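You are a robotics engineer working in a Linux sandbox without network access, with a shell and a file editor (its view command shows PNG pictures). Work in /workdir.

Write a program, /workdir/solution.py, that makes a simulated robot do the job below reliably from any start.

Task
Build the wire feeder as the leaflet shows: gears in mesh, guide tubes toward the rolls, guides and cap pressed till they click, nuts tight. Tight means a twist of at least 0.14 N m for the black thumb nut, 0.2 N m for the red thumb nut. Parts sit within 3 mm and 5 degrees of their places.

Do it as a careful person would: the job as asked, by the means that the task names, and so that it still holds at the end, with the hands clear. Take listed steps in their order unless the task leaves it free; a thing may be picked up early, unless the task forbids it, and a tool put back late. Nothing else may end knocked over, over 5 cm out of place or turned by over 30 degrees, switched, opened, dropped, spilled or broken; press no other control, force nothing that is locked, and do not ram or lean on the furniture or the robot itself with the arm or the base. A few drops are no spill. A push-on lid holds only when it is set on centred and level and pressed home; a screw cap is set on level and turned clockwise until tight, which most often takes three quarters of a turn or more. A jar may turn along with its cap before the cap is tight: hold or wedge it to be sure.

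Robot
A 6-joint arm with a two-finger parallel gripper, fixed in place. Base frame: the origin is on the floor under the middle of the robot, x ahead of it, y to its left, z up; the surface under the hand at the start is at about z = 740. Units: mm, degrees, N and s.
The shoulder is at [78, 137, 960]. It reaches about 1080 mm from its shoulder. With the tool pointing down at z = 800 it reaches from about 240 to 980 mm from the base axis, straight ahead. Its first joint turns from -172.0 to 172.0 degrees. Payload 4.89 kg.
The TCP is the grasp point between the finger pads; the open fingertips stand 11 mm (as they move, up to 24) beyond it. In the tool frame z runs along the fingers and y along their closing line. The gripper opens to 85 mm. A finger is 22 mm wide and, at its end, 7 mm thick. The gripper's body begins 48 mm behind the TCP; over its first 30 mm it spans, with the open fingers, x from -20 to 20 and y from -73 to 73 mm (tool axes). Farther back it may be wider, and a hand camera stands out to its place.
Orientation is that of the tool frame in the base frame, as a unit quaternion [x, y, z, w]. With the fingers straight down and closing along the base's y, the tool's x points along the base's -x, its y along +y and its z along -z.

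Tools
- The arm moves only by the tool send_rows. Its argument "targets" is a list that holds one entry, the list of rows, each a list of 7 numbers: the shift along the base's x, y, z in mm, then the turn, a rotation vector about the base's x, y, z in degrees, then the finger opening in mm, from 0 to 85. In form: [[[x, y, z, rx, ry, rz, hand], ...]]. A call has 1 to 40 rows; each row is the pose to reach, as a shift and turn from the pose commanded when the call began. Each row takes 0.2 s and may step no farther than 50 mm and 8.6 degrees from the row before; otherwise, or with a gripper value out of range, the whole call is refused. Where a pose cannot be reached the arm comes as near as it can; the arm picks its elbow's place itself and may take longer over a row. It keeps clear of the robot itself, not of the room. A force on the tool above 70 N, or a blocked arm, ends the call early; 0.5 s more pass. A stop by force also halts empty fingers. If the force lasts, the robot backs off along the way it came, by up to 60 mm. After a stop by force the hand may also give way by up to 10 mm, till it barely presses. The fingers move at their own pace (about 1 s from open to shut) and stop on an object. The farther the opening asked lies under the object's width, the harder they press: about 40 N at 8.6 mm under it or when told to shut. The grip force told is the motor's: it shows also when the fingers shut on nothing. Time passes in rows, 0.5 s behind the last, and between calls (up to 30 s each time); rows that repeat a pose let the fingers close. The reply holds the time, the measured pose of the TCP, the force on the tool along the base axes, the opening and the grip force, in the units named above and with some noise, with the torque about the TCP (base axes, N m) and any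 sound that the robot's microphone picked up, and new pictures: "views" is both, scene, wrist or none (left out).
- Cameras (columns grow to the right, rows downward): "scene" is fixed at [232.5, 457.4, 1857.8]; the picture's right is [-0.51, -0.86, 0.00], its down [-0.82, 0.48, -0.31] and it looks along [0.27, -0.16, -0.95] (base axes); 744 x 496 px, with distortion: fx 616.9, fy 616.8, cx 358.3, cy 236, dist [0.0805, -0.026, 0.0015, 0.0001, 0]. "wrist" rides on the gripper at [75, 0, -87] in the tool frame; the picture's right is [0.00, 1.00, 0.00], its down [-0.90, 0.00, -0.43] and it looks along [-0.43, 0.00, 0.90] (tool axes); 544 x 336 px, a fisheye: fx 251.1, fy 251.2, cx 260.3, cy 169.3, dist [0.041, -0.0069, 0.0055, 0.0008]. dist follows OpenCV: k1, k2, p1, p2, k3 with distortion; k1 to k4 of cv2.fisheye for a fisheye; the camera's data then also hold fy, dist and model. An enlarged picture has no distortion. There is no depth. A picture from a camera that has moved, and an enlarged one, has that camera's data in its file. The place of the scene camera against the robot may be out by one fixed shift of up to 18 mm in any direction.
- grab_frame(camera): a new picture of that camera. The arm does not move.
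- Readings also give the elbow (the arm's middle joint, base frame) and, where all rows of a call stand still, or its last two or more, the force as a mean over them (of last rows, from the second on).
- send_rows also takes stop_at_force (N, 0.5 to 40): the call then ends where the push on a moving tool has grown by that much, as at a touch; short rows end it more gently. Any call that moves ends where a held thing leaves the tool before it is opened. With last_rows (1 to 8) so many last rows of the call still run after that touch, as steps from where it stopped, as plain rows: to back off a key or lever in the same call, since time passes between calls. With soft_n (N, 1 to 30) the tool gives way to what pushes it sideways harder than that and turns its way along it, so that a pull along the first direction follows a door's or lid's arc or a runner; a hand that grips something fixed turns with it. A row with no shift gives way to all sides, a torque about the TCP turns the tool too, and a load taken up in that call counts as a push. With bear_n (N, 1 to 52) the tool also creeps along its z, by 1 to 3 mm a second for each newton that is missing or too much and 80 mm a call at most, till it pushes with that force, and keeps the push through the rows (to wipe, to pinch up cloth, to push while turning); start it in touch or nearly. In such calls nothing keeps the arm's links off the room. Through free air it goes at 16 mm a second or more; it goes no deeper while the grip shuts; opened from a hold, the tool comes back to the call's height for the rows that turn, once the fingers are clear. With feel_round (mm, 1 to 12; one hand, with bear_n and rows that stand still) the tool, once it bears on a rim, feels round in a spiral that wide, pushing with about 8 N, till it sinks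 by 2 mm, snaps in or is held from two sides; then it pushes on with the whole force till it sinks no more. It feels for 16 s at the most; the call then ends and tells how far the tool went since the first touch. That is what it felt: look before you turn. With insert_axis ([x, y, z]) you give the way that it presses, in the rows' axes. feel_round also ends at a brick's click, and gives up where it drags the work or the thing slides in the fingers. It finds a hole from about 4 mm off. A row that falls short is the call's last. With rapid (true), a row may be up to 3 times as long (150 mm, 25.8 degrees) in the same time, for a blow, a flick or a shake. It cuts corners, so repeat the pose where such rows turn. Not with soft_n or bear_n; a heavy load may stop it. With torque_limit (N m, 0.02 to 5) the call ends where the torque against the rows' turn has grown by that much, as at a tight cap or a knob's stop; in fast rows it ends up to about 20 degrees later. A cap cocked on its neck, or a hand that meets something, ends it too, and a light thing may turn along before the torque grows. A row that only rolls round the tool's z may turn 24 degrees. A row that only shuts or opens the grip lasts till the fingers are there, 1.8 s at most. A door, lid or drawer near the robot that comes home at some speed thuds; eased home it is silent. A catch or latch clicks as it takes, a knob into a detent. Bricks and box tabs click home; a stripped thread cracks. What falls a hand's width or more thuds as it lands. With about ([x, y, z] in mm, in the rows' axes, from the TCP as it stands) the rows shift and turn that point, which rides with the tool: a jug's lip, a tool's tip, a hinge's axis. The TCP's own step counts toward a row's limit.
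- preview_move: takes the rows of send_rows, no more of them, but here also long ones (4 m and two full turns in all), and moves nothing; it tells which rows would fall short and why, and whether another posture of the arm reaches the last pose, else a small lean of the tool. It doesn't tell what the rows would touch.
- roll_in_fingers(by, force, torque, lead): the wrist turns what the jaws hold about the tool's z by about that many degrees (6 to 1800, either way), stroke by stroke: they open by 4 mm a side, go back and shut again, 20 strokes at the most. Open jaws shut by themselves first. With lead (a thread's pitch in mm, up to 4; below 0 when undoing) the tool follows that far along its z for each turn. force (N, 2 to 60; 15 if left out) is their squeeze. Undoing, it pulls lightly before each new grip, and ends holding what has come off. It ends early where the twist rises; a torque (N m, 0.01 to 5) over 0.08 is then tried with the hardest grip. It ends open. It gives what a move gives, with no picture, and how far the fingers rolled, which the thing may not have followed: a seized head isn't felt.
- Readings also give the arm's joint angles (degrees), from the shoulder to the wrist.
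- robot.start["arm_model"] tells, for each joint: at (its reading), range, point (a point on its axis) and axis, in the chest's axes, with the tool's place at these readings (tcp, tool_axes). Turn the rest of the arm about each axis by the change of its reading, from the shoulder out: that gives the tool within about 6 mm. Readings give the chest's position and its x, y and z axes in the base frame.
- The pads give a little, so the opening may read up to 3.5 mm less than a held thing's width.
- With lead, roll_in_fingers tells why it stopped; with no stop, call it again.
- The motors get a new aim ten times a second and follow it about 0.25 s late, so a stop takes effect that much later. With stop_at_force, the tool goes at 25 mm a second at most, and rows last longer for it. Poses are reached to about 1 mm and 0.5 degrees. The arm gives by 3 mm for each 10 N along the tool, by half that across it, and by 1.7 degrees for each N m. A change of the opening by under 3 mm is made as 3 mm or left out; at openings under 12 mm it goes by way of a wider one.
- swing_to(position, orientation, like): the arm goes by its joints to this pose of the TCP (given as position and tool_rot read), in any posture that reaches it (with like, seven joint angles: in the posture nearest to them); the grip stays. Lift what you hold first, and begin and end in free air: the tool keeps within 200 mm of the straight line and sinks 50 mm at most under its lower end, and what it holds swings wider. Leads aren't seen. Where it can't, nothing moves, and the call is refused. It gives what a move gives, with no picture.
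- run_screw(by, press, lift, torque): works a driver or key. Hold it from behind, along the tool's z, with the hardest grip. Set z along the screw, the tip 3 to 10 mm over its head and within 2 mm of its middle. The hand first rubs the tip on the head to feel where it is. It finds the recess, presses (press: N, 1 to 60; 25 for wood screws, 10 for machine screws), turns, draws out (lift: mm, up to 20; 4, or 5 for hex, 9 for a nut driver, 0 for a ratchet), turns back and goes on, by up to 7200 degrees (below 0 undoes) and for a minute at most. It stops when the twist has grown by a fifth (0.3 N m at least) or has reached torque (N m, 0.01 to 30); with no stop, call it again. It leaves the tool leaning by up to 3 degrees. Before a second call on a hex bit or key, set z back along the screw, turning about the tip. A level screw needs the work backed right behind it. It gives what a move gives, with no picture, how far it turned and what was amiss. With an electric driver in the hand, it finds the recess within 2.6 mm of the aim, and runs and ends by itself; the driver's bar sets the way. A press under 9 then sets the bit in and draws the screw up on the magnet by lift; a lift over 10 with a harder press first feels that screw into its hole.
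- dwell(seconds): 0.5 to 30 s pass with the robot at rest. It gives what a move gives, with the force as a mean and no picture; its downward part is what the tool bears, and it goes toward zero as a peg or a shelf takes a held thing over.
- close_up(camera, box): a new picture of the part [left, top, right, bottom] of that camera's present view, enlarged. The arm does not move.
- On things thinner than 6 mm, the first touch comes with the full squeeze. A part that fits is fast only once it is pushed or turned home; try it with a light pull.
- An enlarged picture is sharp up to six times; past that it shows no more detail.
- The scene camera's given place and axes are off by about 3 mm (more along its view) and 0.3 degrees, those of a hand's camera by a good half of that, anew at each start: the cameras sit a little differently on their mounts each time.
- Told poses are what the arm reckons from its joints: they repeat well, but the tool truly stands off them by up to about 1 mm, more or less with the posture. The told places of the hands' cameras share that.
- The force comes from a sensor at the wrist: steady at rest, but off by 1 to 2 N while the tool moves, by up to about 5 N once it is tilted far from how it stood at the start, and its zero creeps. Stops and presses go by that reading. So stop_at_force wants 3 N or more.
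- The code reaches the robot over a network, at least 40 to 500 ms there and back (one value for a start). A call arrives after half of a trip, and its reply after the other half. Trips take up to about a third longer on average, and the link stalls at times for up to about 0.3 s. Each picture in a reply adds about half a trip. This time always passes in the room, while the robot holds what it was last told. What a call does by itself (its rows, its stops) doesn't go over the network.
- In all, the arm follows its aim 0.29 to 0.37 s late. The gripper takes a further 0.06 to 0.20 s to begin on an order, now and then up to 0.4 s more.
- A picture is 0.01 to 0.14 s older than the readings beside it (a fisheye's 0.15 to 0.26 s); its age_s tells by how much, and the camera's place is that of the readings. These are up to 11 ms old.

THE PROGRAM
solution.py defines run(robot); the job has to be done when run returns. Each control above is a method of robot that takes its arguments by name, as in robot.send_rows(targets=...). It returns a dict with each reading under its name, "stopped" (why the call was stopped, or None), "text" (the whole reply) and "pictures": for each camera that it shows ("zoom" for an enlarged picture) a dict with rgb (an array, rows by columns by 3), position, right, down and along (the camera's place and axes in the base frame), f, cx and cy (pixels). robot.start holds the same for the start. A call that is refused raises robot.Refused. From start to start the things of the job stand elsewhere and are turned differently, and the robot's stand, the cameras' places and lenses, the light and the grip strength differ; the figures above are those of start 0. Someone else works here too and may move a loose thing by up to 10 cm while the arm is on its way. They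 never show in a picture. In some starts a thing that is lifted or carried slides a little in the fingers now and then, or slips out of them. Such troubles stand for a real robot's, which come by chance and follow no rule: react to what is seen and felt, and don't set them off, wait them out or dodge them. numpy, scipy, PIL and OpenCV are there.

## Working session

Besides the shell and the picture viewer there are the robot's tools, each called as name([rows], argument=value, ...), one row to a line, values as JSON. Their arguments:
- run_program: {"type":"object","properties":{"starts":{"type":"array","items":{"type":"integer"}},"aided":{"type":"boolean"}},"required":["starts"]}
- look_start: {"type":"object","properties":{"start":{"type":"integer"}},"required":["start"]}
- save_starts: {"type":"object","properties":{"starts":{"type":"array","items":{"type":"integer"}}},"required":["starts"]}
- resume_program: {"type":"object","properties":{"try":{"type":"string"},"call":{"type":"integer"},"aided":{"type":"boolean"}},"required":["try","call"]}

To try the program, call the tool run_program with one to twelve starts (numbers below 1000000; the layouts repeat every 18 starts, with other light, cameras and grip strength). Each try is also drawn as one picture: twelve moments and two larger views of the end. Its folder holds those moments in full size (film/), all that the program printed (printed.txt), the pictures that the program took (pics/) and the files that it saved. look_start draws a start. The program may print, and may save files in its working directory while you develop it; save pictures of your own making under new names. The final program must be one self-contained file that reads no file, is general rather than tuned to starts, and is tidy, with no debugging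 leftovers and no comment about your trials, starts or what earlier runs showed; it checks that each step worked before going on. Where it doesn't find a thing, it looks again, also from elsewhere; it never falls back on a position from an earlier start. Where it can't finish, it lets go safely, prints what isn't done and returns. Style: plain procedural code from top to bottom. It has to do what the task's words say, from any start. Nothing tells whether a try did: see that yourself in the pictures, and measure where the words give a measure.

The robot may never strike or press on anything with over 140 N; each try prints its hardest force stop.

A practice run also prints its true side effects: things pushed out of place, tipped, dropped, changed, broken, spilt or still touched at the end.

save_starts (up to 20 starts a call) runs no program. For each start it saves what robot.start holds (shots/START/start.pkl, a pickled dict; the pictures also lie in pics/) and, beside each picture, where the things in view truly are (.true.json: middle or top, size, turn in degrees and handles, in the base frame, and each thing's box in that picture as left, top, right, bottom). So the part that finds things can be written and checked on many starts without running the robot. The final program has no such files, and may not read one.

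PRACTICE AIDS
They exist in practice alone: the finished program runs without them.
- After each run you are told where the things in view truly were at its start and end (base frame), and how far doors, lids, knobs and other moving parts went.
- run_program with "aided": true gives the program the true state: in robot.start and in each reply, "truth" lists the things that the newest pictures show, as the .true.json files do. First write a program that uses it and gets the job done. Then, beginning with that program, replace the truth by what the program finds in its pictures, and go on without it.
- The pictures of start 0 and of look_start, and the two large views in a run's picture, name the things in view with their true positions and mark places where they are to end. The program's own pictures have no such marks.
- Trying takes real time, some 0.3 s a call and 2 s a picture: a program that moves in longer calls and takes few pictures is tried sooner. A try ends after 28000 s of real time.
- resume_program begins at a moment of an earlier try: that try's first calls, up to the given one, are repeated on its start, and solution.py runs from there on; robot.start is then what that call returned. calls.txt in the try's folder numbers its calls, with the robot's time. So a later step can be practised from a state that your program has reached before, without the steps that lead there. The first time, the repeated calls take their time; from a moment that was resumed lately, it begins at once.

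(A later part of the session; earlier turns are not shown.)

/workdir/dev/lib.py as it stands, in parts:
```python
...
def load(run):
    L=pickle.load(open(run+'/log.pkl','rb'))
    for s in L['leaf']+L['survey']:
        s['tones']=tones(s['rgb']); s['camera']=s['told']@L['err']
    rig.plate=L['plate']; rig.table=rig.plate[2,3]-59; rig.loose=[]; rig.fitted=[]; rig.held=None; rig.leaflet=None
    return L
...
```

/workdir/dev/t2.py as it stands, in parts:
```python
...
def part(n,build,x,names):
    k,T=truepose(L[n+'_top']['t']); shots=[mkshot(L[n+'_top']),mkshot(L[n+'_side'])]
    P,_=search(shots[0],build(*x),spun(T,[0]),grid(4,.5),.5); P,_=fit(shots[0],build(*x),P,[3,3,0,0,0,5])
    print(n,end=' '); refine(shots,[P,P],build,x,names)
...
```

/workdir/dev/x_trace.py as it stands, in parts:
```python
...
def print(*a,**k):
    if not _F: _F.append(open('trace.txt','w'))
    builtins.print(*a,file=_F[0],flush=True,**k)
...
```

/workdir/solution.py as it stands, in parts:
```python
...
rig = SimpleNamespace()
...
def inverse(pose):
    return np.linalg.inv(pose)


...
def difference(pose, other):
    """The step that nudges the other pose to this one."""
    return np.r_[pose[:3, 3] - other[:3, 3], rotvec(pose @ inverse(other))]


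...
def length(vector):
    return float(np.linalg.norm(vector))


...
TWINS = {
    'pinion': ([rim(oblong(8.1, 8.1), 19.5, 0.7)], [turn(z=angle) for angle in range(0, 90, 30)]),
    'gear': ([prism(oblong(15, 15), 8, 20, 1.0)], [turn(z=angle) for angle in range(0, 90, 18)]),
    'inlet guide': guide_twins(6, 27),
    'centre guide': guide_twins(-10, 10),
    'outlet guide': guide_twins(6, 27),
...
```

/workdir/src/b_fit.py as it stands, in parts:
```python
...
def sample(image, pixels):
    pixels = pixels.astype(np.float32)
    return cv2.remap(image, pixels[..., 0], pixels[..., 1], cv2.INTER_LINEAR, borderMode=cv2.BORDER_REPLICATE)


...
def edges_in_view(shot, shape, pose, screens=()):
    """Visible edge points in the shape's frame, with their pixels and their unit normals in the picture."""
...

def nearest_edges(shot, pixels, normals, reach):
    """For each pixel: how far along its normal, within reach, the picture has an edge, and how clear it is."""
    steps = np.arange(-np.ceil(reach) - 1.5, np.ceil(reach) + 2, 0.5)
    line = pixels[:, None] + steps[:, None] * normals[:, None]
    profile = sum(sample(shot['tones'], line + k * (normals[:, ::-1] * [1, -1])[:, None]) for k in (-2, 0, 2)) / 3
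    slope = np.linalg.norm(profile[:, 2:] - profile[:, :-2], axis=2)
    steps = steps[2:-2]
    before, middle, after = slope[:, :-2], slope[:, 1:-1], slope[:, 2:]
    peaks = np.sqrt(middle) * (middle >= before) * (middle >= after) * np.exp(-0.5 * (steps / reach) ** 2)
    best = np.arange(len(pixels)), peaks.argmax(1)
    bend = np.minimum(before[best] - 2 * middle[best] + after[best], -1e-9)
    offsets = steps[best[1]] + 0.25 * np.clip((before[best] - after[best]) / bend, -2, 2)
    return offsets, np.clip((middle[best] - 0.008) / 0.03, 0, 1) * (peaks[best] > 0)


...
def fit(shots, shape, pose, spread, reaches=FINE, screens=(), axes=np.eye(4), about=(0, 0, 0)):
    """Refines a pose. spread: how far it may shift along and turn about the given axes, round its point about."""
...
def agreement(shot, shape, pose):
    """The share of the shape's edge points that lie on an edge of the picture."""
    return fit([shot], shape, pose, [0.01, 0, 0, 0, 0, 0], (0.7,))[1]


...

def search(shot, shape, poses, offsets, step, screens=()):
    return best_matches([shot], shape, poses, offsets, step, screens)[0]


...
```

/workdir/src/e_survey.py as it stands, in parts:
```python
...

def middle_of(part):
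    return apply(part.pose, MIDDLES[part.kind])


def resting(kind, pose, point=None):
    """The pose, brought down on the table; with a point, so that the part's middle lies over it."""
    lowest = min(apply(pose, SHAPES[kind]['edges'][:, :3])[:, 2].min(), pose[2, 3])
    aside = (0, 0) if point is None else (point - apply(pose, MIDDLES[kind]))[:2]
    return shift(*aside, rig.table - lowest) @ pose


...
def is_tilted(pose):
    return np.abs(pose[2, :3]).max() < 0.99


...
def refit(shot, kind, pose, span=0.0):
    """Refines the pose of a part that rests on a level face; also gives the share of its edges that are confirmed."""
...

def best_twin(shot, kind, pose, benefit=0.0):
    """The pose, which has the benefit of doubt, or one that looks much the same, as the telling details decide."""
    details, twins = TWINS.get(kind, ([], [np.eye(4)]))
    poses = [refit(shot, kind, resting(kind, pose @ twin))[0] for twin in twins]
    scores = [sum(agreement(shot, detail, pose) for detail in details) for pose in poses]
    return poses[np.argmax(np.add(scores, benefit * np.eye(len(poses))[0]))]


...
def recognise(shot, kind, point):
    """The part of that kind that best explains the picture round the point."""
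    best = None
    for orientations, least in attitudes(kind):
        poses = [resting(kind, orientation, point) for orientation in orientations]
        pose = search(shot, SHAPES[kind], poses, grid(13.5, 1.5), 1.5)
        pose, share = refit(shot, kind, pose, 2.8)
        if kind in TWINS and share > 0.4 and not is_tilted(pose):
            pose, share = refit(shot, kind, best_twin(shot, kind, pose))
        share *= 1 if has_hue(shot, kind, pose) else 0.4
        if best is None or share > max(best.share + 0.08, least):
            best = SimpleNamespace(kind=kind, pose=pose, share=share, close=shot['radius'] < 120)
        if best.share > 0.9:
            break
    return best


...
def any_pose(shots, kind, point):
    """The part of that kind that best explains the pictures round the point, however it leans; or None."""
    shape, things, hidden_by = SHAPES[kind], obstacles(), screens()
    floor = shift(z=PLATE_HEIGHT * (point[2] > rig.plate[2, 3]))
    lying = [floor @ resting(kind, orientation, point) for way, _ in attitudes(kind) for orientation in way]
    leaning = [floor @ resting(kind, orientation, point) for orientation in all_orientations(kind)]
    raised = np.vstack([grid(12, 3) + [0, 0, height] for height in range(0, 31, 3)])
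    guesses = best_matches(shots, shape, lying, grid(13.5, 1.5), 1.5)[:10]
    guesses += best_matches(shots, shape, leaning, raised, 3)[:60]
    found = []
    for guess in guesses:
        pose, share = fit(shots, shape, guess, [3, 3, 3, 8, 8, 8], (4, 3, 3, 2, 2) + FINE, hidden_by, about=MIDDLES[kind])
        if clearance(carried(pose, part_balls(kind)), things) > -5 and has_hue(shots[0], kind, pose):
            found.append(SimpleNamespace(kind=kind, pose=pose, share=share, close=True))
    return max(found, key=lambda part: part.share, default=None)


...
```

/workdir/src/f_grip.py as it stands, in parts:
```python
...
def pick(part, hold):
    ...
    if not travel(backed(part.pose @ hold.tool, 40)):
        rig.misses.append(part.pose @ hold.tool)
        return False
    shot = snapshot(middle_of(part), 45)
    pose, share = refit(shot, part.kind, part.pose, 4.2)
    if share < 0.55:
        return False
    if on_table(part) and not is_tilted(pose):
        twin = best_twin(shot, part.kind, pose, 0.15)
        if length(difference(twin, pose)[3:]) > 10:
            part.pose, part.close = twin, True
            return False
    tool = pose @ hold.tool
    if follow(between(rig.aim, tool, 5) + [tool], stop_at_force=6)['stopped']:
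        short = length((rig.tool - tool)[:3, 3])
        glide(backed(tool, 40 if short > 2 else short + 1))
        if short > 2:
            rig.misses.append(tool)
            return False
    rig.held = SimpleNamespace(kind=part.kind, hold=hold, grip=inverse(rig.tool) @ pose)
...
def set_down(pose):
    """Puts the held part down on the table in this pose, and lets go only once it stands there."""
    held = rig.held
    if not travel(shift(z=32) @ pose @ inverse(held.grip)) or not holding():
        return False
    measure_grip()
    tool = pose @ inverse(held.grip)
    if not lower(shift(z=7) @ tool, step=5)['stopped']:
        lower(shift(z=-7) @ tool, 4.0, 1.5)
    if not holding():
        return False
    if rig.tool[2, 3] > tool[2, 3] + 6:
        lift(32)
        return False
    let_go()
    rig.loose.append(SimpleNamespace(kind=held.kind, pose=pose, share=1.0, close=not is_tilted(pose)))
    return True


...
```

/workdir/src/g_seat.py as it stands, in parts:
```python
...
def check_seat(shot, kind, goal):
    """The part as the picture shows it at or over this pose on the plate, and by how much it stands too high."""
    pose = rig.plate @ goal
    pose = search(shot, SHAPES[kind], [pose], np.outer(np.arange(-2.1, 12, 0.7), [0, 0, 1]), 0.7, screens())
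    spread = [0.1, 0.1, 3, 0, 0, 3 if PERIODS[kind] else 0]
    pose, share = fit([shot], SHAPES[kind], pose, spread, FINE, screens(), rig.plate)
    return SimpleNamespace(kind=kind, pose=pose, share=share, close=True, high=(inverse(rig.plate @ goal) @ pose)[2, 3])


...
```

```bash
cd /workdir && cat src/a_shapes.py
```

```text
"""Assembles the wire feeder in the leaflet's order.

Poses are 4x4 matrices in the base frame, in mm and degrees. Every part is found by fitting
a small edge model to pictures of the hand camera: on the table, in the fingers and in its seat.
"""
from functools import cache
from types import SimpleNamespace

import cv2
import numpy as np
from scipy.spatial import ConvexHull
from scipy.spatial.transform import Rotation

TABLE = 740.0
PLATE_HEIGHT = 58.3
LEFT_WALL, BACK_WALL = 630.0, 458.0  # from the feeder, which stands in the middle of a bench in a corner of the room

rig = SimpleNamespace()


# ---------------------------------------------------------------- poses

def shift(x=0.0, y=0.0, z=0.0):
    pose = np.eye(4)
    pose[:3, 3] = x, y, z
    return pose


def turn(x=0.0, y=0.0, z=0.0):
    """The pose that turns by this rotation vector."""
    pose = np.eye(4)
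    pose[:3, :3] = Rotation.from_rotvec([x, y, z], degrees=True).as_matrix()
    return pose


def rotvec(pose):
    return Rotation.from_matrix(pose[:3, :3]).as_rotvec(degrees=True)


def inverse(pose):
    return np.linalg.inv(pose)


def apply(pose, points):
    return np.asarray(points, float) @ pose[:3, :3].T + pose[:3, 3]


def nudged(pose, step):
    """The pose shifted by step[:3] and turned in place by step[3:], both in its parent's axes."""
    result = turn(*step[3:]) @ pose
    result[:3, 3] = pose[:3, 3] + step[:3]
    return result


def difference(pose, other):
    """The step that nudges the other pose to this one."""
    return np.r_[pose[:3, 3] - other[:3, 3], rotvec(pose @ inverse(other))]


def heading(vector):
    return np.degrees(np.arctan2(vector[1], vector[0]))


def wrap(angle, period=360.0):
    return (angle + period / 2) % period - period / 2


def angle_between(a, b):
    return np.degrees(np.arccos(np.clip(np.dot(a, b), -1, 1)))


def length(vector):
    return float(np.linalg.norm(vector))


DOWN = turn(y=180)


# ---------------------------------------------------------------- shapes

def disc(radius, x=0.0, y=0.0, corners=32):
    angles = np.linspace(0, 2 * np.pi, corners, endpoint=False)
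    return np.c_[x + radius * np.cos(angles), y + radius * np.sin(angles)]


def oblong(width, depth, x=0.0, y=0.0):
    return np.array([[-1, -1], [1, -1], [1, 1], [-1, 1]]) * [width / 2, depth / 2] + [x, y]


def teeth(count, pitch_radius):
    tooth = np.array([[-2.6, -1.55, 0], [0, -1.3, 0], [2, -0.55, 0], [2, 0.55, 0], [0, 1.3, 0], [-2.6, 1.55, 0]])
    tooth[:, 0] += pitch_radius
    return np.vstack([apply(turn(z=360 * k / count), tooth)[:, :2] for k in range(count)])


def edge_points(start, end, spacing, faces=np.zeros(6)):
    """Rows of point, direction and, for an edge that shows only in outline, its two faces' normals."""
    size = length(end - start)
    count = max(1, int(size / spacing))
    along = (np.arange(count) + 0.7) / (count + 0.4)
    return np.c_[start + along[:, None] * (end - start), np.tile(np.r_[(end - start) / size, faces], (count, 1))]


def rim(outline, z, spacing=1.5):
    """A closed flat edge that hides nothing."""
    corners = np.c_[outline, np.full(len(outline), z)]
    edges = [edge_points(a, b, spacing) for a, b in zip(corners, np.roll(corners, -1, 0))]
    return {'edges': np.vstack(edges), 'solids': []}


def prism(outline, bottom, top, spacing=1.5, show='bottom top sides'):
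    """A convex upright solid with those of its edges that are named in show."""
    sides = np.roll(outline, -1, 0) - outline
    normals = np.c_[sides[:, 1], -sides[:, 0], np.zeros(len(sides))] / np.hypot(*sides.T)[:, None]
    planes = np.r_[np.c_[normals, -(normals[:, :2] * outline).sum(1)], [[0, 0, 1, -top], [0, 0, -1, bottom]]]
    edges = [np.zeros((0, 12))]
    edges += [rim(outline, z, spacing)['edges'] for name, z in (('bottom', bottom), ('top', top)) if name in show]
    if 'sides' in show:
        for corner, before, after in zip(outline, np.roll(normals, 1, 0), normals):
            faces = np.r_[before, after] if before @ after > 0.5 else np.zeros(6)
            edges.append(edge_points(np.r_[corner, bottom], np.r_[corner, top], spacing, faces))
    return {'edges': np.vstack(edges), 'solids': [planes]}


def moved(shape, pose):
    edges = (shape['edges'].reshape(-1, 4, 3) @ pose[:3, :3].T).reshape(-1, 12)
    edges[:, :3] += pose[:3, 3]
    back = inverse(pose)
    return {'edges': edges, 'solids': [planes @ back for planes in shape['solids']]}


def joined(*shapes):
    return {'edges': np.vstack([shape['edges'] for shape in shapes]),
            'solids': [planes for shape in shapes for planes in shape['solids']]}


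def unhidden(points, eye, solids, margin):
    """Which of the points an eye sees past the solids, when these are grown by the margin."""
    seen = np.ones(len(points), bool)
    for planes in solids:
        outside = points @ planes[:, :3].T + planes[:, 3] - margin
        rate = (eye - points) @ planes[:, :3].T + 1e-9
        crossing = -outside / rate
        seen &= np.where(rate < 0, crossing, 0).max(1).clip(0) >= np.where(rate > 0, crossing, 1).min(1)
    return seen


def visible_edges(shape, eye, screens=()):
    """The edge points that an eye sees past the shape's own solids and the screens."""
    edges = shape['edges']
    rays = eye - edges[:, :3]
    edges = edges[(rays * edges[:, 6:9]).sum(1) * (rays * edges[:, 9:12]).sum(1) <= 0]
    edges = edges[unhidden(edges[:, :3], eye, shape['solids'], -0.2)]
    return edges[unhidden(edges[:, :3], eye, screens, 0.8), :6]


# ---------------------------------------------------------------- the kit
# A part's origin is the middle of its foot (an arm's: the foot of its stud hole), with z up.
# The plate's origin is the middle of its top, with x toward OUT and y toward the studs.

DRIVE = (0.0, -43.9)
SHAFTS = ((-30.0, -31.1), (30.0, -31.1))
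STUDS = ((-30.0, 33.45), (30.0, 33.45))
SOCKETS = ((-78.0, -12.5), (0.0, -12.5), (78.0, -12.5))
PIN_BEHIND_STUD = 20.0
POST_HEIGHT = 28.0

PLATE = joined(
    rim(oblong(200, 155), 0, 8),
    *[rim(disc(4, x, y, 16), 0.3) for x in (-90, 90) for y in (-67.5, 67.5)],
    *[rim(oblong(12.6, 18.6, *at), 0) for at in SOCKETS],
    *[prism(disc(4.5, *at, 8), 0, POST_HEIGHT, show='') for at in (DRIVE, *SHAFTS, *STUDS)])
BODY = joined(prism(oblong(200, 155), -PLATE_HEIGHT, 0, show=''), prism(oblong(48, 46, 123, 35), -52, -5, show=''),
              prism(oblong(110, 116, 0, 2), 0, 38, show=''), prism(oblong(170, 20, 0, -12.5), 0, 38, show=''))

LEAFLET_SLOPE = 60.0
LEAFLET = joined(moved(prism(oblong(420, 304, 0, 152), -1, 0, 10, show='top'), shift(z=1) @ turn(x=LEAFLET_SLOPE)),
                 prism(oblong(420, 200, 0, 150), 0, 1, show=''))


def toothed(count, pitch_radius, bore):
    return joined(rim(teeth(count, pitch_radius), 8), rim(teeth(count, pitch_radius), 0), rim(bore, 0),
                  prism(disc(pitch_radius - 2.6), 0, 8, show=''), prism(disc(pitch_radius + 2.6), 0.3, 0.9, show=''))


def tube(start, end):
    return moved(prism(disc(2.75, corners=16), start, end, 1.0, 'sides'), shift(z=24) @ turn(y=90))


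def guide_block(spacing, show):
    """The 12 x 18 x 44 block of a guide, less what its bevels take off the outline."""
    return prism(oblong(11.6, 17.6), 0.2, 43.8, spacing, show)


def guide_shape(tube_from, tube_to):
    return joined(guide_block(1.0, 'bottom top'), guide_block(2.5, 'sides'), tube(tube_from, tube_to))


def guide_twins(tube_from, tube_to):
    details = [guide_block(0.7, 'bottom top'), joined(guide_block(1.0, ''), tube(tube_from, tube_to))]
    return details, [np.eye(4), shift(z=44) @ turn(x=180), shift(z=48) @ turn(x=180)]


def nut_shape(bore):
    return joined(prism(disc(12.8), 4.5, 16), prism(disc(8.5), 0, 4.5, show='bottom'),
                  rim(disc(bore, corners=24), 16), rim(disc(bore, corners=24), 0))


SHAPES = {
    'pinion': joined(toothed(12, 12, oblong(8.1, 8.1)), prism(disc(8), 8, 19.5, show='top sides'),
                     rim(oblong(8.1, 8.1), 19.5, 0.7)),
    'gear': joined(toothed(20, 20, disc(4.2, corners=24)), prism(oblong(15, 15), 8, 20, 1.0, show='top sides'),
                   rim(disc(4.2, corners=24), 20)),
    'cap': joined(prism(disc(9), 0, 14), rim(disc(8), 15), rim(disc(3.4), 0)),
    'inlet guide': guide_shape(6, 27),
    'centre guide': guide_shape(-10, 10),
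    'outlet guide': guide_shape(6, 27),
    'roll': joined(prism(disc(18.5, corners=48), 0, 12), *[rim(oblong(15.8, 15.8), z, 1.2) for z in (0, 12)]),
    'black nut': nut_shape(3.2),
    'red nut': nut_shape(4.3),
    'arm': joined(prism(oblong(30, 47.6, 0, 5.7), 0, 21.5), prism(oblong(18, 26.6, 0, -26.8), 21.5, 25.5, show='top'),
                  prism(disc(13, 0, -33), 10.7, 20.7, show='bottom sides'), rim(disc(4.4, corners=24), 21.5),
                  rim(disc(3.4, 0, PIN_BEHIND_STUD, 20), 21.5), rim(disc(4.3, 0, -33, 16), 26.2)),
}

# The details that tell apart those poses of a part that give nearly the same picture, and these poses.
TWINS = {
    'pinion': ([rim(oblong(8.1, 8.1), 19.5, 0.7)], [turn(z=angle) for angle in range(0, 90, 30)]),
    'gear': ([prism(oblong(15, 15), 8, 20, 1.0)], [turn(z=angle) for angle in range(0, 90, 18)]),
    'inlet guide': guide_twins(6, 27),
    'centre guide': guide_twins(-10, 10),
    'outlet guide': guide_twins(6, 27),
}

# After how many degrees round its z a part looks the same again; 0 for a round one.
PERIODS = {'pinion': 90, 'gear': 90, 'cap': 0, 'inlet guide': 360, 'centre guide': 180, 'outlet guide': 360,
           'roll': 90, 'black nut': 0, 'red nut': 0, 'arm': 360}

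MIDDLES = {'pinion': (0, 0, 10), 'gear': (0, 0, 10), 'cap': (0, 0, 7.5), 'inlet guide': (0, 0, 22),
           'centre guide': (0, 0, 22), 'outlet guide': (0, 0, 22), 'roll': (0, 0, 6), 'black nut': (0, 0, 8),
           'red nut': (0, 0, 8), 'arm': (0, -8, 13)}

# The ways in which a part can rest on a level face: its tilt from upright, and those of its sides that may be down.
ROUND_STANCES = {0: [0], 180: [0], 90: range(0, 360, 15)}
TUBE_STANCES = {0: [0], 90: [90, 270, 180], 180: [0], 46: [0], 140: [0]}
STANCES = {'pinion': {0: [0], 180: [0], 117: range(15, 360, 30)},
           'gear': {0: [0], 180: [0], 140: range(0, 360, 90), 90: range(9, 360, 18)},
           'inlet guide': TUBE_STANCES, 'outlet guide': TUBE_STANCES,
           'centre guide': {0: [0], 90: [90, 270, 37, 143, 217, 323], 180: [0]},
           'cap': ROUND_STANCES, 'roll': ROUND_STANCES, 'black nut': ROUND_STANCES, 'red nut': ROUND_STANCES,
           'arm': {0: [0], 175: [90], 90: [0, 180, 90]}}

# The tilts from which a toothed wheel that is set down on its edge settles upright.
SETTLING_TILTS = {'pinion': (20, 35), 'gear': (30, 45)}

# The kinds that a tint points to, with its logarithmic ranges, against the table, of lightness,
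# of red over green and of blue over green.
TINTS = [
    (['cap'], (-0.6, 2), (0.05, 0.5), (-4, -0.9)),
    (['red nut'], (-2, 1), (0.5, 3), (-0.6, 0.3)),
    (['centre guide'], (-2, 1), (-2, -0.22), (0.3, 2)),
    (['outlet guide'], (-1.2, 1), (0.07, 0.35), (-0.85, -0.33)),
    (['gear'], (0.1, 2), (0.03, 0.2), (-0.33, -0.12)),
    (['inlet guide'], (0.35, 2), (-0.1, 0.1), (-0.11, 0.1)),
    (['arm'], (-1, 0.25), (-0.15, 0.04), (-0.45, -0.11)),
    (['pinion', 'black nut', 'roll'], (-4, -0.5), (-0.2, 0.2), (-0.15, 0.2)),
    (['pinion', 'black nut', 'roll'], (-4, -0.4), (-0.2, 0.2), (-0.15, 0.2)),
    (['roll'], (-4, -0.22), (-0.1, 0.15), (-0.25, 0.1)),
]

# The logarithms of red over green and of blue over green, against the table, of the parts that are not grey.
HUES = {'gear': (0.07, -0.17), 'cap': (0.21, -1.11), 'centre guide': (-0.43, 0.59), 'outlet guide': (0.14, -0.45),
        'arm': (-0.02, -0.21), 'red nut': (1.02, -0.07)}
```

```bash
cd /workdir && cat src/c_arm.py; cat dev/build.py dev/x_main.py dev/x_trace.py
```

```text
# ---------------------------------------------------------------- the arm and what it must keep clear of

def read_arm(model, chest):
    """The lengths of the arm, from its model."""
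    points, across = np.array(model['point']) + chest, np.array(model['axis'][1])

    def offset(a, b):
        return length(np.cross(a - b, across))

    tcp = np.array(model['tcp']) + chest
    rig.shoulder = points[0]
    rig.upper_arm, rig.forearm = offset(points[1], points[3]), offset(points[3], points[4])
    rig.side_step = float((points[5] - points[0]) @ across)
    rig.wrist_step = abs((points[6] - points[5]) @ model['axis'][5])
    rig.hand_length = abs((tcp - points[5]) @ model['axis'][6])


def posture(tool):
    """For a tool pose: the reach that is left, the roll of the last joint, and balls that fill the links."""
    axis = tool[:3, 2]
    wrist = tool[:3, 3] - rig.hand_length * axis - rig.shoulder
    base = np.radians(heading(wrist)) - np.arcsin(min(1, rig.side_step / np.hypot(*wrist[:2])))
    across, up = np.array([-np.sin(base), np.cos(base), 0]), np.array([0, 0, 1.0])
    back = np.cross(across, axis)
    back /= length(back)
    end = wrist + rig.wrist_step * back - rig.side_step * across
    span = length(end)
    roll = np.degrees(np.arctan2(np.cross(back, tool[:3, 0]) @ axis, back @ tool[:3, 0]))
    along = (span ** 2 + rig.upper_arm ** 2 - rig.forearm ** 2) / (2 * span)
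    elbow = (along * end + np.sqrt(max(rig.upper_arm ** 2 - along ** 2, 0)) * np.cross(end, across)) / span
    centres = [wrist + 70 * axis, wrist + 10 * axis, wrist - 25 * axis, wrist + rig.wrist_step * back,
               end + 0.5 * rig.side_step * across, end + 1.15 * rig.side_step * across]
    centres += [end + k * (elbow - end) for k in np.linspace(0, 1, 8)]
    balls = np.c_[np.array(centres) + rig.shoulder, [55, 72, 72] + [80] * 3 + [90] * 8]
    folded = min(span - 260, np.hypot(*wrist[:2]) - 240)
    return min(rig.upper_arm + rig.forearm - span, folded), roll, np.degrees(base), balls


def reachable(tool, spare=8.0, roll_limit=168.0):
    reach, roll, _, _ = posture(tool)
    return reach > spare and abs(roll) < roll_limit


def fingertip(gap):
    """How far the fingertips stand beyond the TCP at this opening."""
    return 24.5 - 57.15 + np.sqrt(57.15 ** 2 - (gap / 2 - 5.2) ** 2)


def lattice(xs, ys, zs, radius):
    return np.array([(x, y, z, radius) for x in xs for y in ys for z in zs])


@cache
def hand_balls(gap):
    """Balls that cover the hand, in the tool frame."""
    tip, half = fingertip(gap), gap / 2
    finger = np.vstack([
        lattice(np.linspace(-10, 10, 6), half + np.array([1, 6]), tip - np.array([1, 5, 10, 16, 23, 30]), 1),
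        lattice((-6, 0, 6), [half + 11.5], tip - np.array([8, 14, 20, 27, 34]), 1.5),
        lattice((-7, 7), half + np.array([8, 22]), [tip - 46], 8),
        lattice((-10, 10), [half / 2 + 10], [tip / 2 - 50], 10),
        lattice([0], [half / 2 + 40], [tip - 64], 12),
        lattice([0], [half / 4 + 50], [tip - 80], 13)])
    body = np.vstack([lattice([0], (-17, 17), (-68, -88), 25), lattice([0], [0], (-122, -150), 45),
                      [(81, 0, -99, 24), (55, 0, -113, 14), (-42, 0, -94, 21), (-42, 0, -112, 21)]])
    return np.vstack([finger, finger * [1, -1, 1, 1], body])


def hand_screens(gap):
    """The fingers as solids that hide things from the hand camera, in the tool frame."""
    tip, half = fingertip(gap), gap / 2
    parts = []
    for side in (-1, 1):
        parts += [prism(oblong(22, 7, 0, side * (half + 3.5)), tip - 38, tip, show=''),
                  prism(oblong(16, 7, 0, side * (half + 10)), tip - 38, tip - 6, show=''),
                  prism(oblong(30, 60, 0, side * (half + 30)), tip - 80, tip - 36, show='')]
    return joined(*parts)


def block(pose, x, y, width, depth, bottom, top, rounding=0.0):
    """An obstacle: an upright block in the pose's frame, whose corners are rounded by that radius."""
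    middle = pose @ shift(x, y, (bottom + top) / 2)
    return inverse(middle), np.array([width / 2 - rounding, depth / 2 - rounding, (top - bottom) / 2, rounding])


def post(pose, x, y, radius, bottom, top):
    return block(pose, x, y, 2 * radius, 2 * radius, bottom, top, radius)


def clearance(balls, obstacles):
    """The least distance between the balls and the obstacles; below zero where they overlap."""
    if not obstacles:
        return np.inf
    frames, sizes = np.array([o[0] for o in obstacles]), np.array([o[1] for o in obstacles])[:, None]
    local = np.abs(balls[:, :3] @ frames[:, :3, :3].transpose(0, 2, 1) + frames[:, None, :3, 3]) - sizes[..., :3]
    flat = np.linalg.norm(local[..., :2].clip(0), axis=2) + local[..., :2].max(2).clip(None, 0) - sizes[..., 3]
    gaps = np.hypot(flat.clip(0), local[..., 2].clip(0)) + np.maximum(flat, local[..., 2]).clip(None, 0)
    return float((gaps - balls[:, 3]).min())


def carried(pose, balls):
    return np.c_[apply(pose, balls[:, :3]), balls[:, 3]]


def part_blocks(kind, pose):
    if kind == 'arm':
        return [block(pose, 0, 6, 30, 48, 0, 21.5), post(pose, 0, -33, 13, 10, 26.5),
                block(pose, 0, -27, 18, 27, 21, 25.5)]
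    if 'guide' in kind:
        tube = block(pose, 0, 0, 22, 5.5, 21, 27) if kind == 'centre guide' else block(pose, 17, 0, 22, 5.5, 21, 27)
        return [block(pose, 0, 0, 12, 18, 0, 44), tube]
    if kind == 'gear':
        return [post(pose, 0, 0, 22, 0, 8), block(pose, 0, 0, 15, 15, 8, 20)]
    if kind == 'pinion':
        return [post(pose, 0, 0, 14, 0, 8), post(pose, 0, 0, 8, 8, 19.5)]
    radius, height = {'cap': (9, 15), 'roll': (18.5, 12)}.get(kind, (13, 16))
    return [post(pose, 0, 0, radius, 0, height)]


def part_balls(kind):
    return np.c_[SHAPES[kind]['edges'][::6, :3], np.ones(len(SHAPES[kind]['edges'][::6]))]


def leaflet_blocks(pose):
    return [block(pose @ turn(x=LEAFLET_SLOPE), 0, 154, 426, 312, -30, 2), block(pose, 0, 120, 426, 150, 0, 80)]


def obstacles(without=None):
    """The walls, the feeder with all that is on it, the leaflet and the loose parts."""
    found = []
    if rig.plate is not None:
        found += [block(rig.bench, -LEFT_WALL - 500, 0, 1000, 4000, -900, 1500)]
        found += [block(rig.bench, 0, BACK_WALL + 500, 4000, 1000, -900, 1500)]
        found += [block(rig.plate, 0, 0, 200, 155, -PLATE_HEIGHT, 0), block(rig.plate, 123, 35, 48, 46, -PLATE_HEIGHT, -5)]
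        found += [post(rig.plate, *at, 4.5, 0, POST_HEIGHT) for at in (DRIVE, *SHAFTS, *STUDS)]
        found += [post(rig.plate, x, y + PIN_BEHIND_STUD, 3, 0, 11) for x, y in STUDS]
    if rig.leaflet is not None:
        found += leaflet_blocks(rig.leaflet)
    for part in rig.loose + rig.fitted:
        if part is not without:
            found += part_blocks(part.kind, part.pose)
    return found


def room(tool, balls, things):
    """How far the arm, with these balls round its hand, stays from the things and the table."""
    balls = np.vstack([carried(tool, balls), posture(tool)[3]])
    return min(clearance(balls, things), float((balls[:, 2] - balls[:, 3]).min() - rig.table) + 2.0)


# ---------------------------------------------------------------- moving

GIVE = 0.3  # mm by which the arm yields for each newton along the tool


def note(reply):
    """Takes over the readings of a reply."""
    rig.reply = reply
    rig.tool = shift(*reply['position'])
    rig.tool[:3, :3] = Rotation.from_quat(reply['tool_rot']).as_matrix()
    rig.gap = reply['finger_gap']
    rig.clicks += any(line.startswith('heard') and ('snap' in line or 'click' in line) for line in reply['text'].splitlines())
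    return reply


def send(poses, openings=None, **options):
    """One call through the poses. rig.aim follows the commanded pose, which the rows count from."""
    openings = openings or [rig.opening] * len(poses)
    rows = [[*(pose[:3, 3] - rig.aim[:3, 3]), *rotvec(pose @ inverse(rig.aim)), opening]
            for pose, opening in zip(poses, openings)]
    reply = note(rig.robot.send_rows(targets=[[[float(value) for value in row] for row in rows]], **options))
    aim, rig.opening = poses[-1], openings[-1]
    if reply['stopped'] and 'torque_limit' in options:
        aim = rig.tool
    elif reply['stopped']:
        path = [nudged(a, k * difference(b, a)) for a, b in zip([rig.aim] + poses, poses) for k in np.linspace(0, 1, 21)]
        aim = min(path, key=lambda pose: length(difference(rig.tool, pose)))
    if 'bear_n' in options:
        aim = aim @ shift(z=(inverse(aim) @ rig.tool)[2, 3] + GIVE * pushing())
    miss = difference(rig.tool, aim)
    if 'feel_round' in options:
        aim = nudged(aim, miss * [1, 1, 0, 0, 0, 0])
    elif length(reply['contact_force']) < 2.5 and (length(miss[:3]) > 2 or length(miss[3:]) > 1):
        aim = rig.tool
    elif length(reply['contact_force']) < 2.5 and length(rows[-1][:3]) > 1:
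        aim = shift(*0.4 * miss[:3]) @ aim
    rig.aim = aim.copy()
    return reply


def pushing():
    """The force with which the tool pushes along its fingers."""
    return -float(rig.tool[:3, 2] @ rig.reply['contact_force'])


def lean_and_spin(tool):
    """An orientation as a lean from straight down and a spin that the last joint can follow without a jump."""
    axis = np.cross([0, 0, -1], tool[:3, 2])
    lean = axis / max(length(axis), 1e-9) * angle_between([0, 0, -1], tool[:3, 2])
    spin = rotvec(turn(*-lean) @ tool @ inverse(DOWN))[2]
    _, roll, base, _ = posture(tool)
    return np.r_[lean[:2], base - roll + wrap(spin - base + roll)]


def between(start, end, step=40.0, angle=7.0):
    """Poses on the straight way from start (left out) to end."""
    a, b = (np.r_[pose[:3, 3], lean_and_spin(pose)] for pose in (start, end))
    count = int(max(1, np.ceil(length(b[:3] - a[:3]) / step), np.ceil(length(b[3:] - a[3:]) / angle)))
    stops = [a + (b - a) * k / count for k in range(1, count + 1)]
    return [shift(*s[:3]) @ turn(s[3], s[4], 0) @ turn(z=s[5]) @ DOWN for s in stops]


def follow(poses, **options):
    """Moves through the poses; returns the reply of the call that came last."""
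    for first in range(0, len(poses), 20):
        reply = send(poses[first:first + 20], **options)
        if reply['stopped']:
            break
    return reply


def glide(goal, step=40.0, rest=1, **options):
    return follow(between(rig.aim, goal, step) + [goal] * rest, **options)


def set_opening(opening):
    rig.opening = float(np.clip(opening, 0, 85))
    return send([rig.aim] * 2)


def drawn_in(pose, height):
    """The pose raised to the height, and drawn toward the shoulder as far as the reach requires."""
    pose = shift(z=max(0, height - pose[2, 3])) @ pose
    inward = (rig.shoulder - pose[:3, 3]) * [1, 1, 0]
    for _ in range(20):
        if posture(pose)[0] > 10 or length(inward) < 500:
            break
        pose = shift(*(10 * inward / length(inward))) @ pose
    return pose


def moving_balls():
    """The hand and what it holds, in the tool frame."""
    balls = hand_balls(max(rig.gap, rig.opening))
    return balls if rig.held is None else np.vstack([balls, carried(rig.held.grip, part_balls(rig.held.kind))])


def route(start, goal):
    """The corners of a clear way from start to goal, or None."""
    balls, things = moving_balls(), obstacles()
    ends = [(pose[:3, 3], room(pose, balls, things)) for pose in (start, goal)]

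    def clear(pose, margin, grace):
        needed = min([margin] + [own - 1 + 0.15 * max(length(pose[:3, 3] - at) - grace, 0) for at, own in ends])
        return reachable(pose, 3, 173) and room(pose, balls, things) > needed

    ways = [[goal]]
    for height in rig.table + np.array([60, 90, 130, 170, 220, 280, 350]):
        up, down = drawn_in(start, height), drawn_in(goal, height)
        ways.append([up, down, goal])
        for back in (80, 200):
            middle = between(up, down, step=20)
            ways.append([up, drawn_in(shift(x=-back) @ middle[len(middle) // 2], height), down, goal])
            ways.append([up, shift(x=-back) @ up, shift(x=-back) @ down, down, goal])
    ways.sort(key=lambda way: sum(length((b - a)[:3, 3]) for a, b in zip([start] + way, way)))
    for margin, grace in ((14, 0), (12, 45), (6, 45)):
        for way in ways:
            if all(clear(pose, margin, grace) for a, b in zip([start] + way, way) for pose in between(a, b, 12, 6)):
                return way
    return None


def travel(goal):
    """Goes to the pose by a clear way; tells whether it got there."""
    way = route(rig.aim, goal)
    if way is None:
        return False
    poses = [pose for a, b in zip([rig.aim] + way, way) for pose in between(a, b)]
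    if not follow(poses + [goal] * 2)['stopped'] and 2 < length((rig.tool - goal)[:3, 3]) < 20:
        glide(goal, stop_at_force=8)
    return not rig.reply['stopped'] and length((rig.tool - goal)[:3, 3]) < 4


# ---------------------------------------------------------------- taking pictures

def camera_pose(picture):
    pose = shift(*picture['position'])
    pose[:3, :3] = Rotation.from_matrix(np.array([picture['right'], picture['down'], picture['along']]).T).as_matrix()
    return pose


def fisheye(points):
    """Pixels in the hand camera's plain view of points in its frame."""
    lens, aside = rig.lens, np.hypot(points[:, 0], points[:, 1]) + 1e-9
    angle = np.arctan2(aside, points[:, 2])
    angle = angle * (1 + sum(k * angle ** (2 * n + 2) for n, k in enumerate(lens['dist'])))
    return points[:, :2] * (angle / aside)[:, None] * [lens['f'], lens['fy']] + [lens['cx'], lens['cy']]


def snapshot(target, radius):
    """An enlarged picture of all within radius of the target point."""
    middle = apply(inverse(rig.tool @ rig.mount @ rig.mount_error), target)
    right = np.cross([0, 1, 0], middle)
    down = np.cross(middle, right)
    around = [middle + side * radius * axis / length(axis) for axis in (right, down) for side in (-1, 1)]
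    pixels = fisheye(np.array(around))
    limit = np.array(rig.lens['rgb'].shape[1::-1])
    box = np.r_[np.clip(pixels.min(0), 0, limit - 40), np.clip(pixels.max(0), 40, limit)]
    picture = rig.robot.close_up(camera='wrist', box=[int(round(value)) for value in box])['pictures']['zoom']
    told = shift(*-rig.camera_offset) @ camera_pose(picture)
    tool = told @ inverse(rig.mount)
    return {'rgb': picture['rgb'], 'tones': tones(picture['rgb']), 'f': float(picture['f']),
            'centre': np.array([picture['cx'], picture['cy']], np.float32), 'told': told, 'tool': tool, 'read': rig.tool,
            'camera': told @ rig.mount_error, 'screens': moved(hand_screens(rig.gap), tool)['solids'],
            'target': np.array(target), 'radius': radius}


def wake(robot):
    rig.robot, rig.clicks = robot, 0
    note(robot.start)
    read_arm(robot.start['arm_model'], np.array(robot.start['chest position']))
    rig.aim, rig.opening = rig.tool.copy(), 85.0
    rig.lens = robot.start['pictures']['wrist']
    rig.mount, rig.mount_error, rig.camera_offset = inverse(rig.tool) @ camera_pose(rig.lens), np.eye(4), np.zeros(3)
    rig.table, rig.plate, rig.leaflet, rig.held = TABLE, None, None, None
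    rig.loose, rig.fitted, rig.dropped, rig.surveys, rig.far_shots, rig.misses = [], [], set(), 0, [], []
import glob,sys
src=''.join(open(f).read() for f in sorted(glob.glob('/workdir/src/[a-y]_*.py')))
for f in sys.argv[1:]: src+='\n\n'+open(f).read()
open('/workdir/solution.py','w').write(src)
compile(src,'solution.py','exec')
_run=run
def run(robot):
    try: _run(_Robot(robot))
    finally: dump(); builtins.print('fitted',len(rig.fitted),'dropped',rig.dropped)
import pickle,time,functools
LOG=[]; DEPTH=[0]
import builtins
_F=[]
def print(*a,**k):
    if not _F: _F.append(open('trace.txt','w'))
    builtins.print(*a,file=_F[0],flush=True,**k)
def _r(v):
    if isinstance(v,np.ndarray):
        if v.shape==(4,4): return 'P(%s|%s)'%(' '.join('%.1f'%a for a in v[:3,3]),' '.join('%.1f'%a for a in rotvec(v)))
        return '['+' '.join('%.1f'%a for a in v.ravel()[:6])+']'
    if isinstance(v,SimpleNamespace): return '<'+' '.join('%s=%s'%(k,_r(a)) for k,a in vars(v).items() if k not in('tool','period','entry','hold'))+'>'
    if isinstance(v,(float,np.floating)): return '%.2f'%v
    if isinstance(v,dict): return 'dict'
    if isinstance(v,(list,tuple)): return '('+','.join(_r(a) for a in v[:3])+')'
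    return str(v)
def _trace(name,args=True):
    f=globals()[name]
    def g(*a,**k):
        DEPTH[0]+=1; t=time.process_time()
        try: r=f(*a,**k)
        finally: DEPTH[0]-=1
        dt=time.process_time()-t
        print('#%d t%.0f'%(CALLS[0],rig.reply['t'])+' '*DEPTH[0],name,_r(a) if args else '','->',_r(r),'cpu%.0f'%dt if dt>3 else '')
        return r
    globals()[name]=g
CALLS=[0]
class _Robot:
    def __init__(s,robot): s.r=robot; s.start=robot.start; s.Refused=robot.Refused
    def __getattr__(s,n):
        f=getattr(s.r,n)
        def g(**k):
            CALLS[0]+=1; r=f(**k)
            o={a:b for a,b in k.items() if a not in('targets',)}
            if n!='close_up' and ((o and list(o)!=['stop_at_force'] and o!={'torque_limit':0.08}) or r.get('stopped') or 'heard' in r['text'] or 'sound' in r['text'].lower() or 'short' in r['text']):
                extra=[l for l in r['text'].split('\n') if l.split(':')[0] not in('t','position','tool_rot','contact_force','moment','finger_gap','grip_force','joint angles','elbow','chest position','chest axes') and not l.startswith('joints allow')]
                extra=[l.split(';')[0].replace('the force on the tool changed by as much as was asked','force') for l in extra]
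                loc=apply(inverse(rig.plate),r['position']) if rig.plate is not None else np.array(r['position'])
                print('   #%d'%CALLS[0],n,o,_r(loc),'F',r['contact_force'],'M',r['moment'],'gap',r['finger_gap'],'|',' / '.join(extra)[:400])
            return r
        return g
_snap=snapshot
def snapshot(target,radius):
    s=_snap(target,radius); d={k:v for k,v in s.items() if k not in('tones','rgb')}
    d.update(jpg=cv2.imencode('.png',s['rgb'])[1],call=CALLS[0],fits=[],gap=rig.gap); LOG.append(d); s['log']=d
    return s
_fit=fit
def fit(shots,shape,pose,*a,**k):
    r=_fit(shots,shape,pose,*a,**k)
    for shot in shots:
      if 'log' in shot: shot['log']['fits'].append(([n for n,v in SHAPES.items() if v is shape]+['other'],pose,r[0],r[1]))
    return r
_mg=measure_grip
def measure_grip():
    g=rig.held.grip.copy(); r=_mg(); m=MIDDLES[rig.held.kind]
    print('    grip change',_r(apply(rig.held.grip,m)-apply(g,m)),_r(rotvec(rig.held.grip@inverse(g))),'shares',' '.join('%.2f'%f[3] for f in LOG[-1]['fits']),'gap',rig.gap,'N',rig.reply['grip_force'],'' if r else 'BAD'); return r
_cs=check_seat
def check_seat(shot,kind,goal):
    r=_cs(shot,kind,goal); print('    seat',kind,_r(inverse(rig.plate@goal)@r.pose),'share %.2f'%r.share); return r
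for n in 'find_feeder find_leaflet calibrate survey inspect search_feeder any_pose look_round locate plan_moving pick set_down put_aside look_for_dropped ease_in press_from_above tighten install assemble'.split(): _trace(n,n in('locate','inspect'))
def dump(**k):
    st={a:b for a,b in vars(rig).items() if a not in('robot','reply','far_shots','lens','watched')}
    pickle.dump(dict(log=LOG,rig=st,states=STATES,studies=STUDIES,**k),open('log.pkl','wb'))

STATES={}
def keep():
    st={a:b for a,b in vars(rig).items() if a not in('robot','reply','far_shots','lens','watched')}
    st['lens']={a:b for a,b in rig.lens.items() if a!='rgb'}
    STATES[CALLS[0]]=pickle.dumps(st)
def restore(robot,blob,call):
    import base64
    rig.dropped=set(); rig.misses=[]; rig.camera_offset=np.zeros(3); vars(rig).update(pickle.loads(base64.b64decode(blob))); rig.lens['rgb']=np.zeros((336,544,3),np.uint8)
    rig.robot=_Robot(robot); CALLS[0]=call; note(robot.start); print('resume offset',_r(inverse(rig.aim)@rig.tool)); rig.aim=rig.tool.copy()
_tr=travel
def travel(goal):
    a=rig.aim.copy(); c=CALLS[0]; r=_tr(goal)
    if not r: print('    TRAVEL FAILED',CALLS[0]-c,'calls; from',_r(a),'to',_r(goal),'at',_r(rig.tool),'reach %.0f roll %.0f'%posture(goal)[:2], rig.reply['text'].split('\n')[-1][:150])
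    return r

_fp=follow_plate
def follow_plate(shot):
    p=rig.plate.copy(); r=_fp(shot); print('    plate',_r(inverse(p)@rig.plate),'share %.2f'%LOG[-1]['fits'][-1][3]); return r

_lo=locate
def locate(kind):
    keep(); return _lo(kind)
_ap=any_pose
def any_pose(shots,kind,point):
    r=_ap(shots,kind,point); STUDIES.append((kind,point,[s['log']['call'] for s in shots],r,list(rig.fitted),list(rig.loose),rig.plate)); return r
STUDIES=[]

_lg=let_go
def let_go(*a):
    e=inverse(rig.plate)@rig.tool@rig.held.grip
    if abs(e[0,3])<100 and abs(e[1,3])<78: print('    at let-go',rig.held.kind,_r(e),'F',rig.reply['contact_force'])
    return _lg(*a)
_ca=calibrate
def calibrate():
    r=_ca(); print('calib',_r(rig.plate),_r(rig.mount_error),_r(rig.camera_offset),_r(rig.mount)); return r
```

```bash
cd /workdir && cat > dev/t38.py <<'EOF'
import pickle,numpy as np,collections
np.set_printoptions(precision=2,suppress=True,linewidth=200)
R=pickle.load(open('/tmp/tw0.pkl','rb'))+pickle.load(open('/tmp/tw1.pkl','rb'))
G=collections.defaultdict(list)
for r in R: 
    a=r[5]; G[r[2:5]].append([a[0],a[1],(a[0]+a[1])/2,(a[0]+a[2])/2])
for k,v in sorted(G.items()): v=np.array(v); print(k,len(v),'min',v.min(0),'p10',np.percentile(v,10,0),'med',np.median(v,0))
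EOF
python3 dev/t38.py
```

```text
('centre guide', 45, 'lying') 40 min [ 0.24 -0.06  0.13  0.11] p10 [0.37 0.22 0.41 0.36] med [0.6  0.47 0.53 0.52]
('centre guide', 45, 'up') 24 min [0.58 0.49 0.59 0.59] p10 [0.64 0.54 0.63 0.63] med [0.81 0.62 0.72 0.7 ]
('centre guide', 80, 'lying') 23 min [0.38 0.37 0.4  0.4 ] p10 [0.45 0.43 0.45 0.45] med [0.69 0.5  0.61 0.61]
('gear', 45, 'up') 54 min [0.44 0.49 0.47 0.45] p10 [0.59 0.55 0.57 0.55] med [0.68 0.62 0.65 0.62]
('gear', 80, 'up') 49 min [0.41 0.29 0.36 0.35] p10 [0.49 0.33 0.43 0.4 ] med [0.59 0.38 0.49 0.46]
('inlet guide', 45, 'lying') 37 min [ 0.09 -0.07  0.01  0.03] p10 [0.23 0.12 0.19 0.15] med [0.57 0.48 0.51 0.5 ]
('inlet guide', 45, 'up') 23 min [0.41 0.25 0.39 0.34] p10 [0.52 0.38 0.5  0.5 ] med [0.78 0.72 0.73 0.73]
('inlet guide', 80, 'lying') 23 min [0.4  0.34 0.4  0.4 ] p10 [0.5  0.41 0.48 0.48] med [0.93 0.5  0.7  0.69]
('outlet guide', 45, 'lying') 53 min [-0.3   0.11  0.03  0.04] p10 [-0.09  0.43  0.14  0.14] med [0.46 0.47 0.46 0.46]
('outlet guide', 45, 'up') 24 min [0.15 0.45 0.32 0.31] p10 [0.39 0.47 0.44 0.44] med [0.49 0.49 0.49 0.49]
('outlet guide', 80, 'lying') 23 min [-0.2   0.44  0.15  0.15] p10 [-0.06  0.47  0.22  0.22] med [0.35 0.49 0.41 0.41]
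('pinion', 45, 'up') 29 min [0.23 0.37 0.31 0.26] p10 [0.53 0.39 0.46 0.43] med [0.68 0.48 0.57 0.52]
('pinion', 80, 'up') 24 min [0.38 0.14 0.27 0.27] p10 [0.48 0.19 0.36 0.33] med [0.54 0.31 0.43 0.4 ]
```

```bash
cd /workdir && python3 - <<'EOF'
import re
def sub(path, old, new, count=1):
    s=open(path).read()
    assert s.count(old)>=1, (path, old)
    assert count!=1 or s.count(old)==1, (path, old, s.count(old))
    open(path,'w').write(s.replace(old,new))

sub('src/b_fit.py','''def nearest_edges(shot, pixels, normals, reach):
    """For each pixel: how far along its normal, within reach, the picture has an edge, and how clear it is."""
    steps = np.arange(-np.ceil(reach) - 1.5, np.ceil(reach) + 2, 0.5)
    line = pixels[:, None] + steps[:, None] * normals[:, None]
    profile = sum(sample(shot['tones'], line + k * (normals[:, ::-1] * [1, -1])[:, None]) for k in (-2, 0, 2)) / 3
    slope = np.linalg.norm(profile[:, 2:] - profile[:, :-2], axis=2)
''','''def tones_across(shot, pixels, normals, steps):
    """The picture's tones at these steps along the normal of each pixel."""
    line = pixels[:, None] + steps[:, None] * normals[:, None]
    return sum(sample(shot['tones'], line + k * (normals[:, ::-1] * [1, -1])[:, None]) for k in (-2, 0, 2)) / 3


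def clearness(slope):
    """From 0 for a slope of the tones that is mere grain to 1 for a sure edge."""
    return np.clip((slope - 0.008) / 0.03, 0, 1)


def nearest_edges(shot, pixels, normals, reach):
    """For each pixel: how far along its normal, within reach, the picture has an edge, and how clear it is."""
    steps = np.arange(-np.ceil(reach) - 1.5, np.ceil(reach) + 2, 0.5)
    profile = tones_across(shot, pixels, normals, steps)
    slope = np.linalg.norm(profile[:, 2:] - profile[:, :-2], axis=2)
''')
sub('src/b_fit.py','''    return offsets, np.clip((middle[best] - 0.008) / 0.03, 0, 1) * (peaks[best] > 0)''','''    return offsets, clearness(middle[best]) * (peaks[best] > 0)''')
sub('src/b_fit.py','''    """The share of the shape's edge points that lie on an edge of the picture."""
    return fit([shot], shape, pose, [0.01, 0, 0, 0, 0, 0], (0.7,))[1]
''','''    """How well the picture bears out the shape's edges; one that a highlight beside it outshines counts half."""
    _, pixels, normals = edges_in_view(shot, shape, pose)
    if len(pixels) < 8:
        return 0.0
    steps = np.linspace(-0.3, 0.3, 7) * shot['f'] / length((pose - shot['camera'])[:3, 3])
    rise = tones_across(shot, pixels, normals, steps + 0.5) - tones_across(shot, pixels, normals, steps - 0.5)
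    present = clearness(np.linalg.norm(rise, axis=2).max(1)).mean()
    return (present + fit([shot], shape, pose, [0.01, 0, 0, 0, 0, 0], (0.7,))[1]) / 2
''')
sub('src/b_fit.py','''def search(shot, shape, poses, offsets, step, screens=()):
''','''def search(shot, shape, poses, offsets, step, screens=()):
    """The one of the poses, at the one of the offsets, that the picture bears out best."""
''')

sub('src/e_survey.py','''def middle_of(part):''','''def sighting(kind, pose, share, close=True):
    """A part as it was seen: the share of its edges that were confirmed, and whether that was from close by.

    Its lead is the evidence for this pose against the ones that look much the same.
    """
    return SimpleNamespace(kind=kind, pose=pose, share=share, close=close, lead=0.15)


def middle_of(part):''')
sub('src/e_survey.py','''def best_twin(shot, kind, pose, benefit=0.0):
    """The pose, which has the benefit of doubt, or one that looks much the same, as the telling details decide."""
    details, twins = TWINS.get(kind, ([], [np.eye(4)]))
    poses = [refit(shot, kind, resting(kind, pose @ twin))[0] for twin in twins]
    scores = [sum(agreement(shot, detail, pose) for detail in details) for pose in poses]
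    return poses[np.argmax(np.add(scores, benefit * np.eye(len(poses))[0]))]
''','''def best_twin(shot, kind, pose, lead=0.0):
    """The pose, which has that lead, or one that looks much the same and overtakes it; and by how much."""
    details, twins = TWINS.get(kind, ([], [np.eye(4)]))
    poses = [refit(shot, kind, resting(kind, pose @ twin))[0] for twin in twins]
    scores = [sum(agreement(shot, detail, pose) for detail in details) for pose in poses]
    scores[0] += lead
    return poses[np.argmax(scores)], max(scores) - scores[0]
''')
sub('src/e_survey.py','best_twin(shot, kind, pose))','best_twin(shot, kind, pose)[0])')
sub('src/e_survey.py',"best = SimpleNamespace(kind=kind, pose=pose, share=share, close=shot['radius'] < 120)","best = sighting(kind, pose, share, close=shot['radius'] < 120)")
sub('src/e_survey.py',"found.append(SimpleNamespace(kind=kind, pose=pose, share=share, close=True))","found.append(sighting(kind, pose, share))")
sub('src/f_grip.py','''        twin = best_twin(shot, part.kind, pose, 0.15)
        if length(difference(twin, pose)[3:]) > 10:
            part.pose, part.close = twin, True
''','''        twin, lead = best_twin(shot, part.kind, pose, part.lead)
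        if length(difference(twin, pose)[3:]) > 10:
            part.pose, part.close, part.lead = twin, True, lead + 0.15
''')
sub('src/f_grip.py',"rig.loose.append(SimpleNamespace(kind=held.kind, pose=pose, share=1.0, close=not is_tilted(pose)))","rig.loose.append(sighting(held.kind, pose, 1.0, close=not is_tilted(pose)))")
sub('src/g_seat.py','''    return SimpleNamespace(kind=kind, pose=pose, share=share, close=True, high=(inverse(rig.plate @ goal) @ pose)[2, 3])
''','''    part = sighting(kind, pose, share)
    part.high = (inverse(rig.plate @ goal) @ pose)[2, 3]
    return part
''')
EOF
python3 dev/build.py && awk 'length>120{print FILENAME": "FNR": "length}' src/*.py; python3 -m pyflakes solution.py 2>&1 | head; python3 - <<'EOF'
import ast,re
src=open('/workdir/solution.py').read()
t=ast.parse(src)
names=[n.name for n in t.body if isinstance(n,ast.FunctionDef)]+[x.id for n in t.body if isinstance(n,ast.Assign) for tt in n.targets for x in ast.walk(tt) if isinstance(x,ast.Name)]
for n in names:
    c=len(re.findall(r'\b'+n+r'\b',src))
    if c<2: print('unused',n)
print('no doc:',[n.name for n in t.body if isinstance(n,ast.FunctionDef) and not ast.get_docstring(n)])
EOF
```

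```text
src/c_arm.py: 136: 123
src/c_arm.py: 164: 126
src/c_arm.py: 178: 121
src/c_arm.py: 315: 121
src/e_survey.py: 120: 123
src/e_survey.py: 139: 122
src/e_survey.py: 186: 126
src/e_survey.py: 224: 121
src/e_survey.py: 241: 122
src/f_grip.py: 6: 121
src/f_grip.py: 68: 121
src/f_grip.py: 166: 121
python3.13: No module named pyflakes
unused run
no doc: ['shift', 'rotvec', 'inverse', 'apply', 'heading', 'wrap', 'angle_between', 'length', 'disc', 'oblong', 'teeth', 'moved', 'joined', 'toothed', 'tube', 'guide_shape', 'guide_twins', 'nut_shape', 'sample', 'inside', 'reachable', 'lattice', 'post', 'carried', 'part_blocks', 'part_balls', 'leaflet_blocks', 'glide', 'set_opening', 'camera_pose', 'wake', 'blobs', 'find_feeder', 'middle_of', 'on_table', 'is_tilted', 'apart', 'backed', 'lift', 'leaflet_steps', 'run']
```

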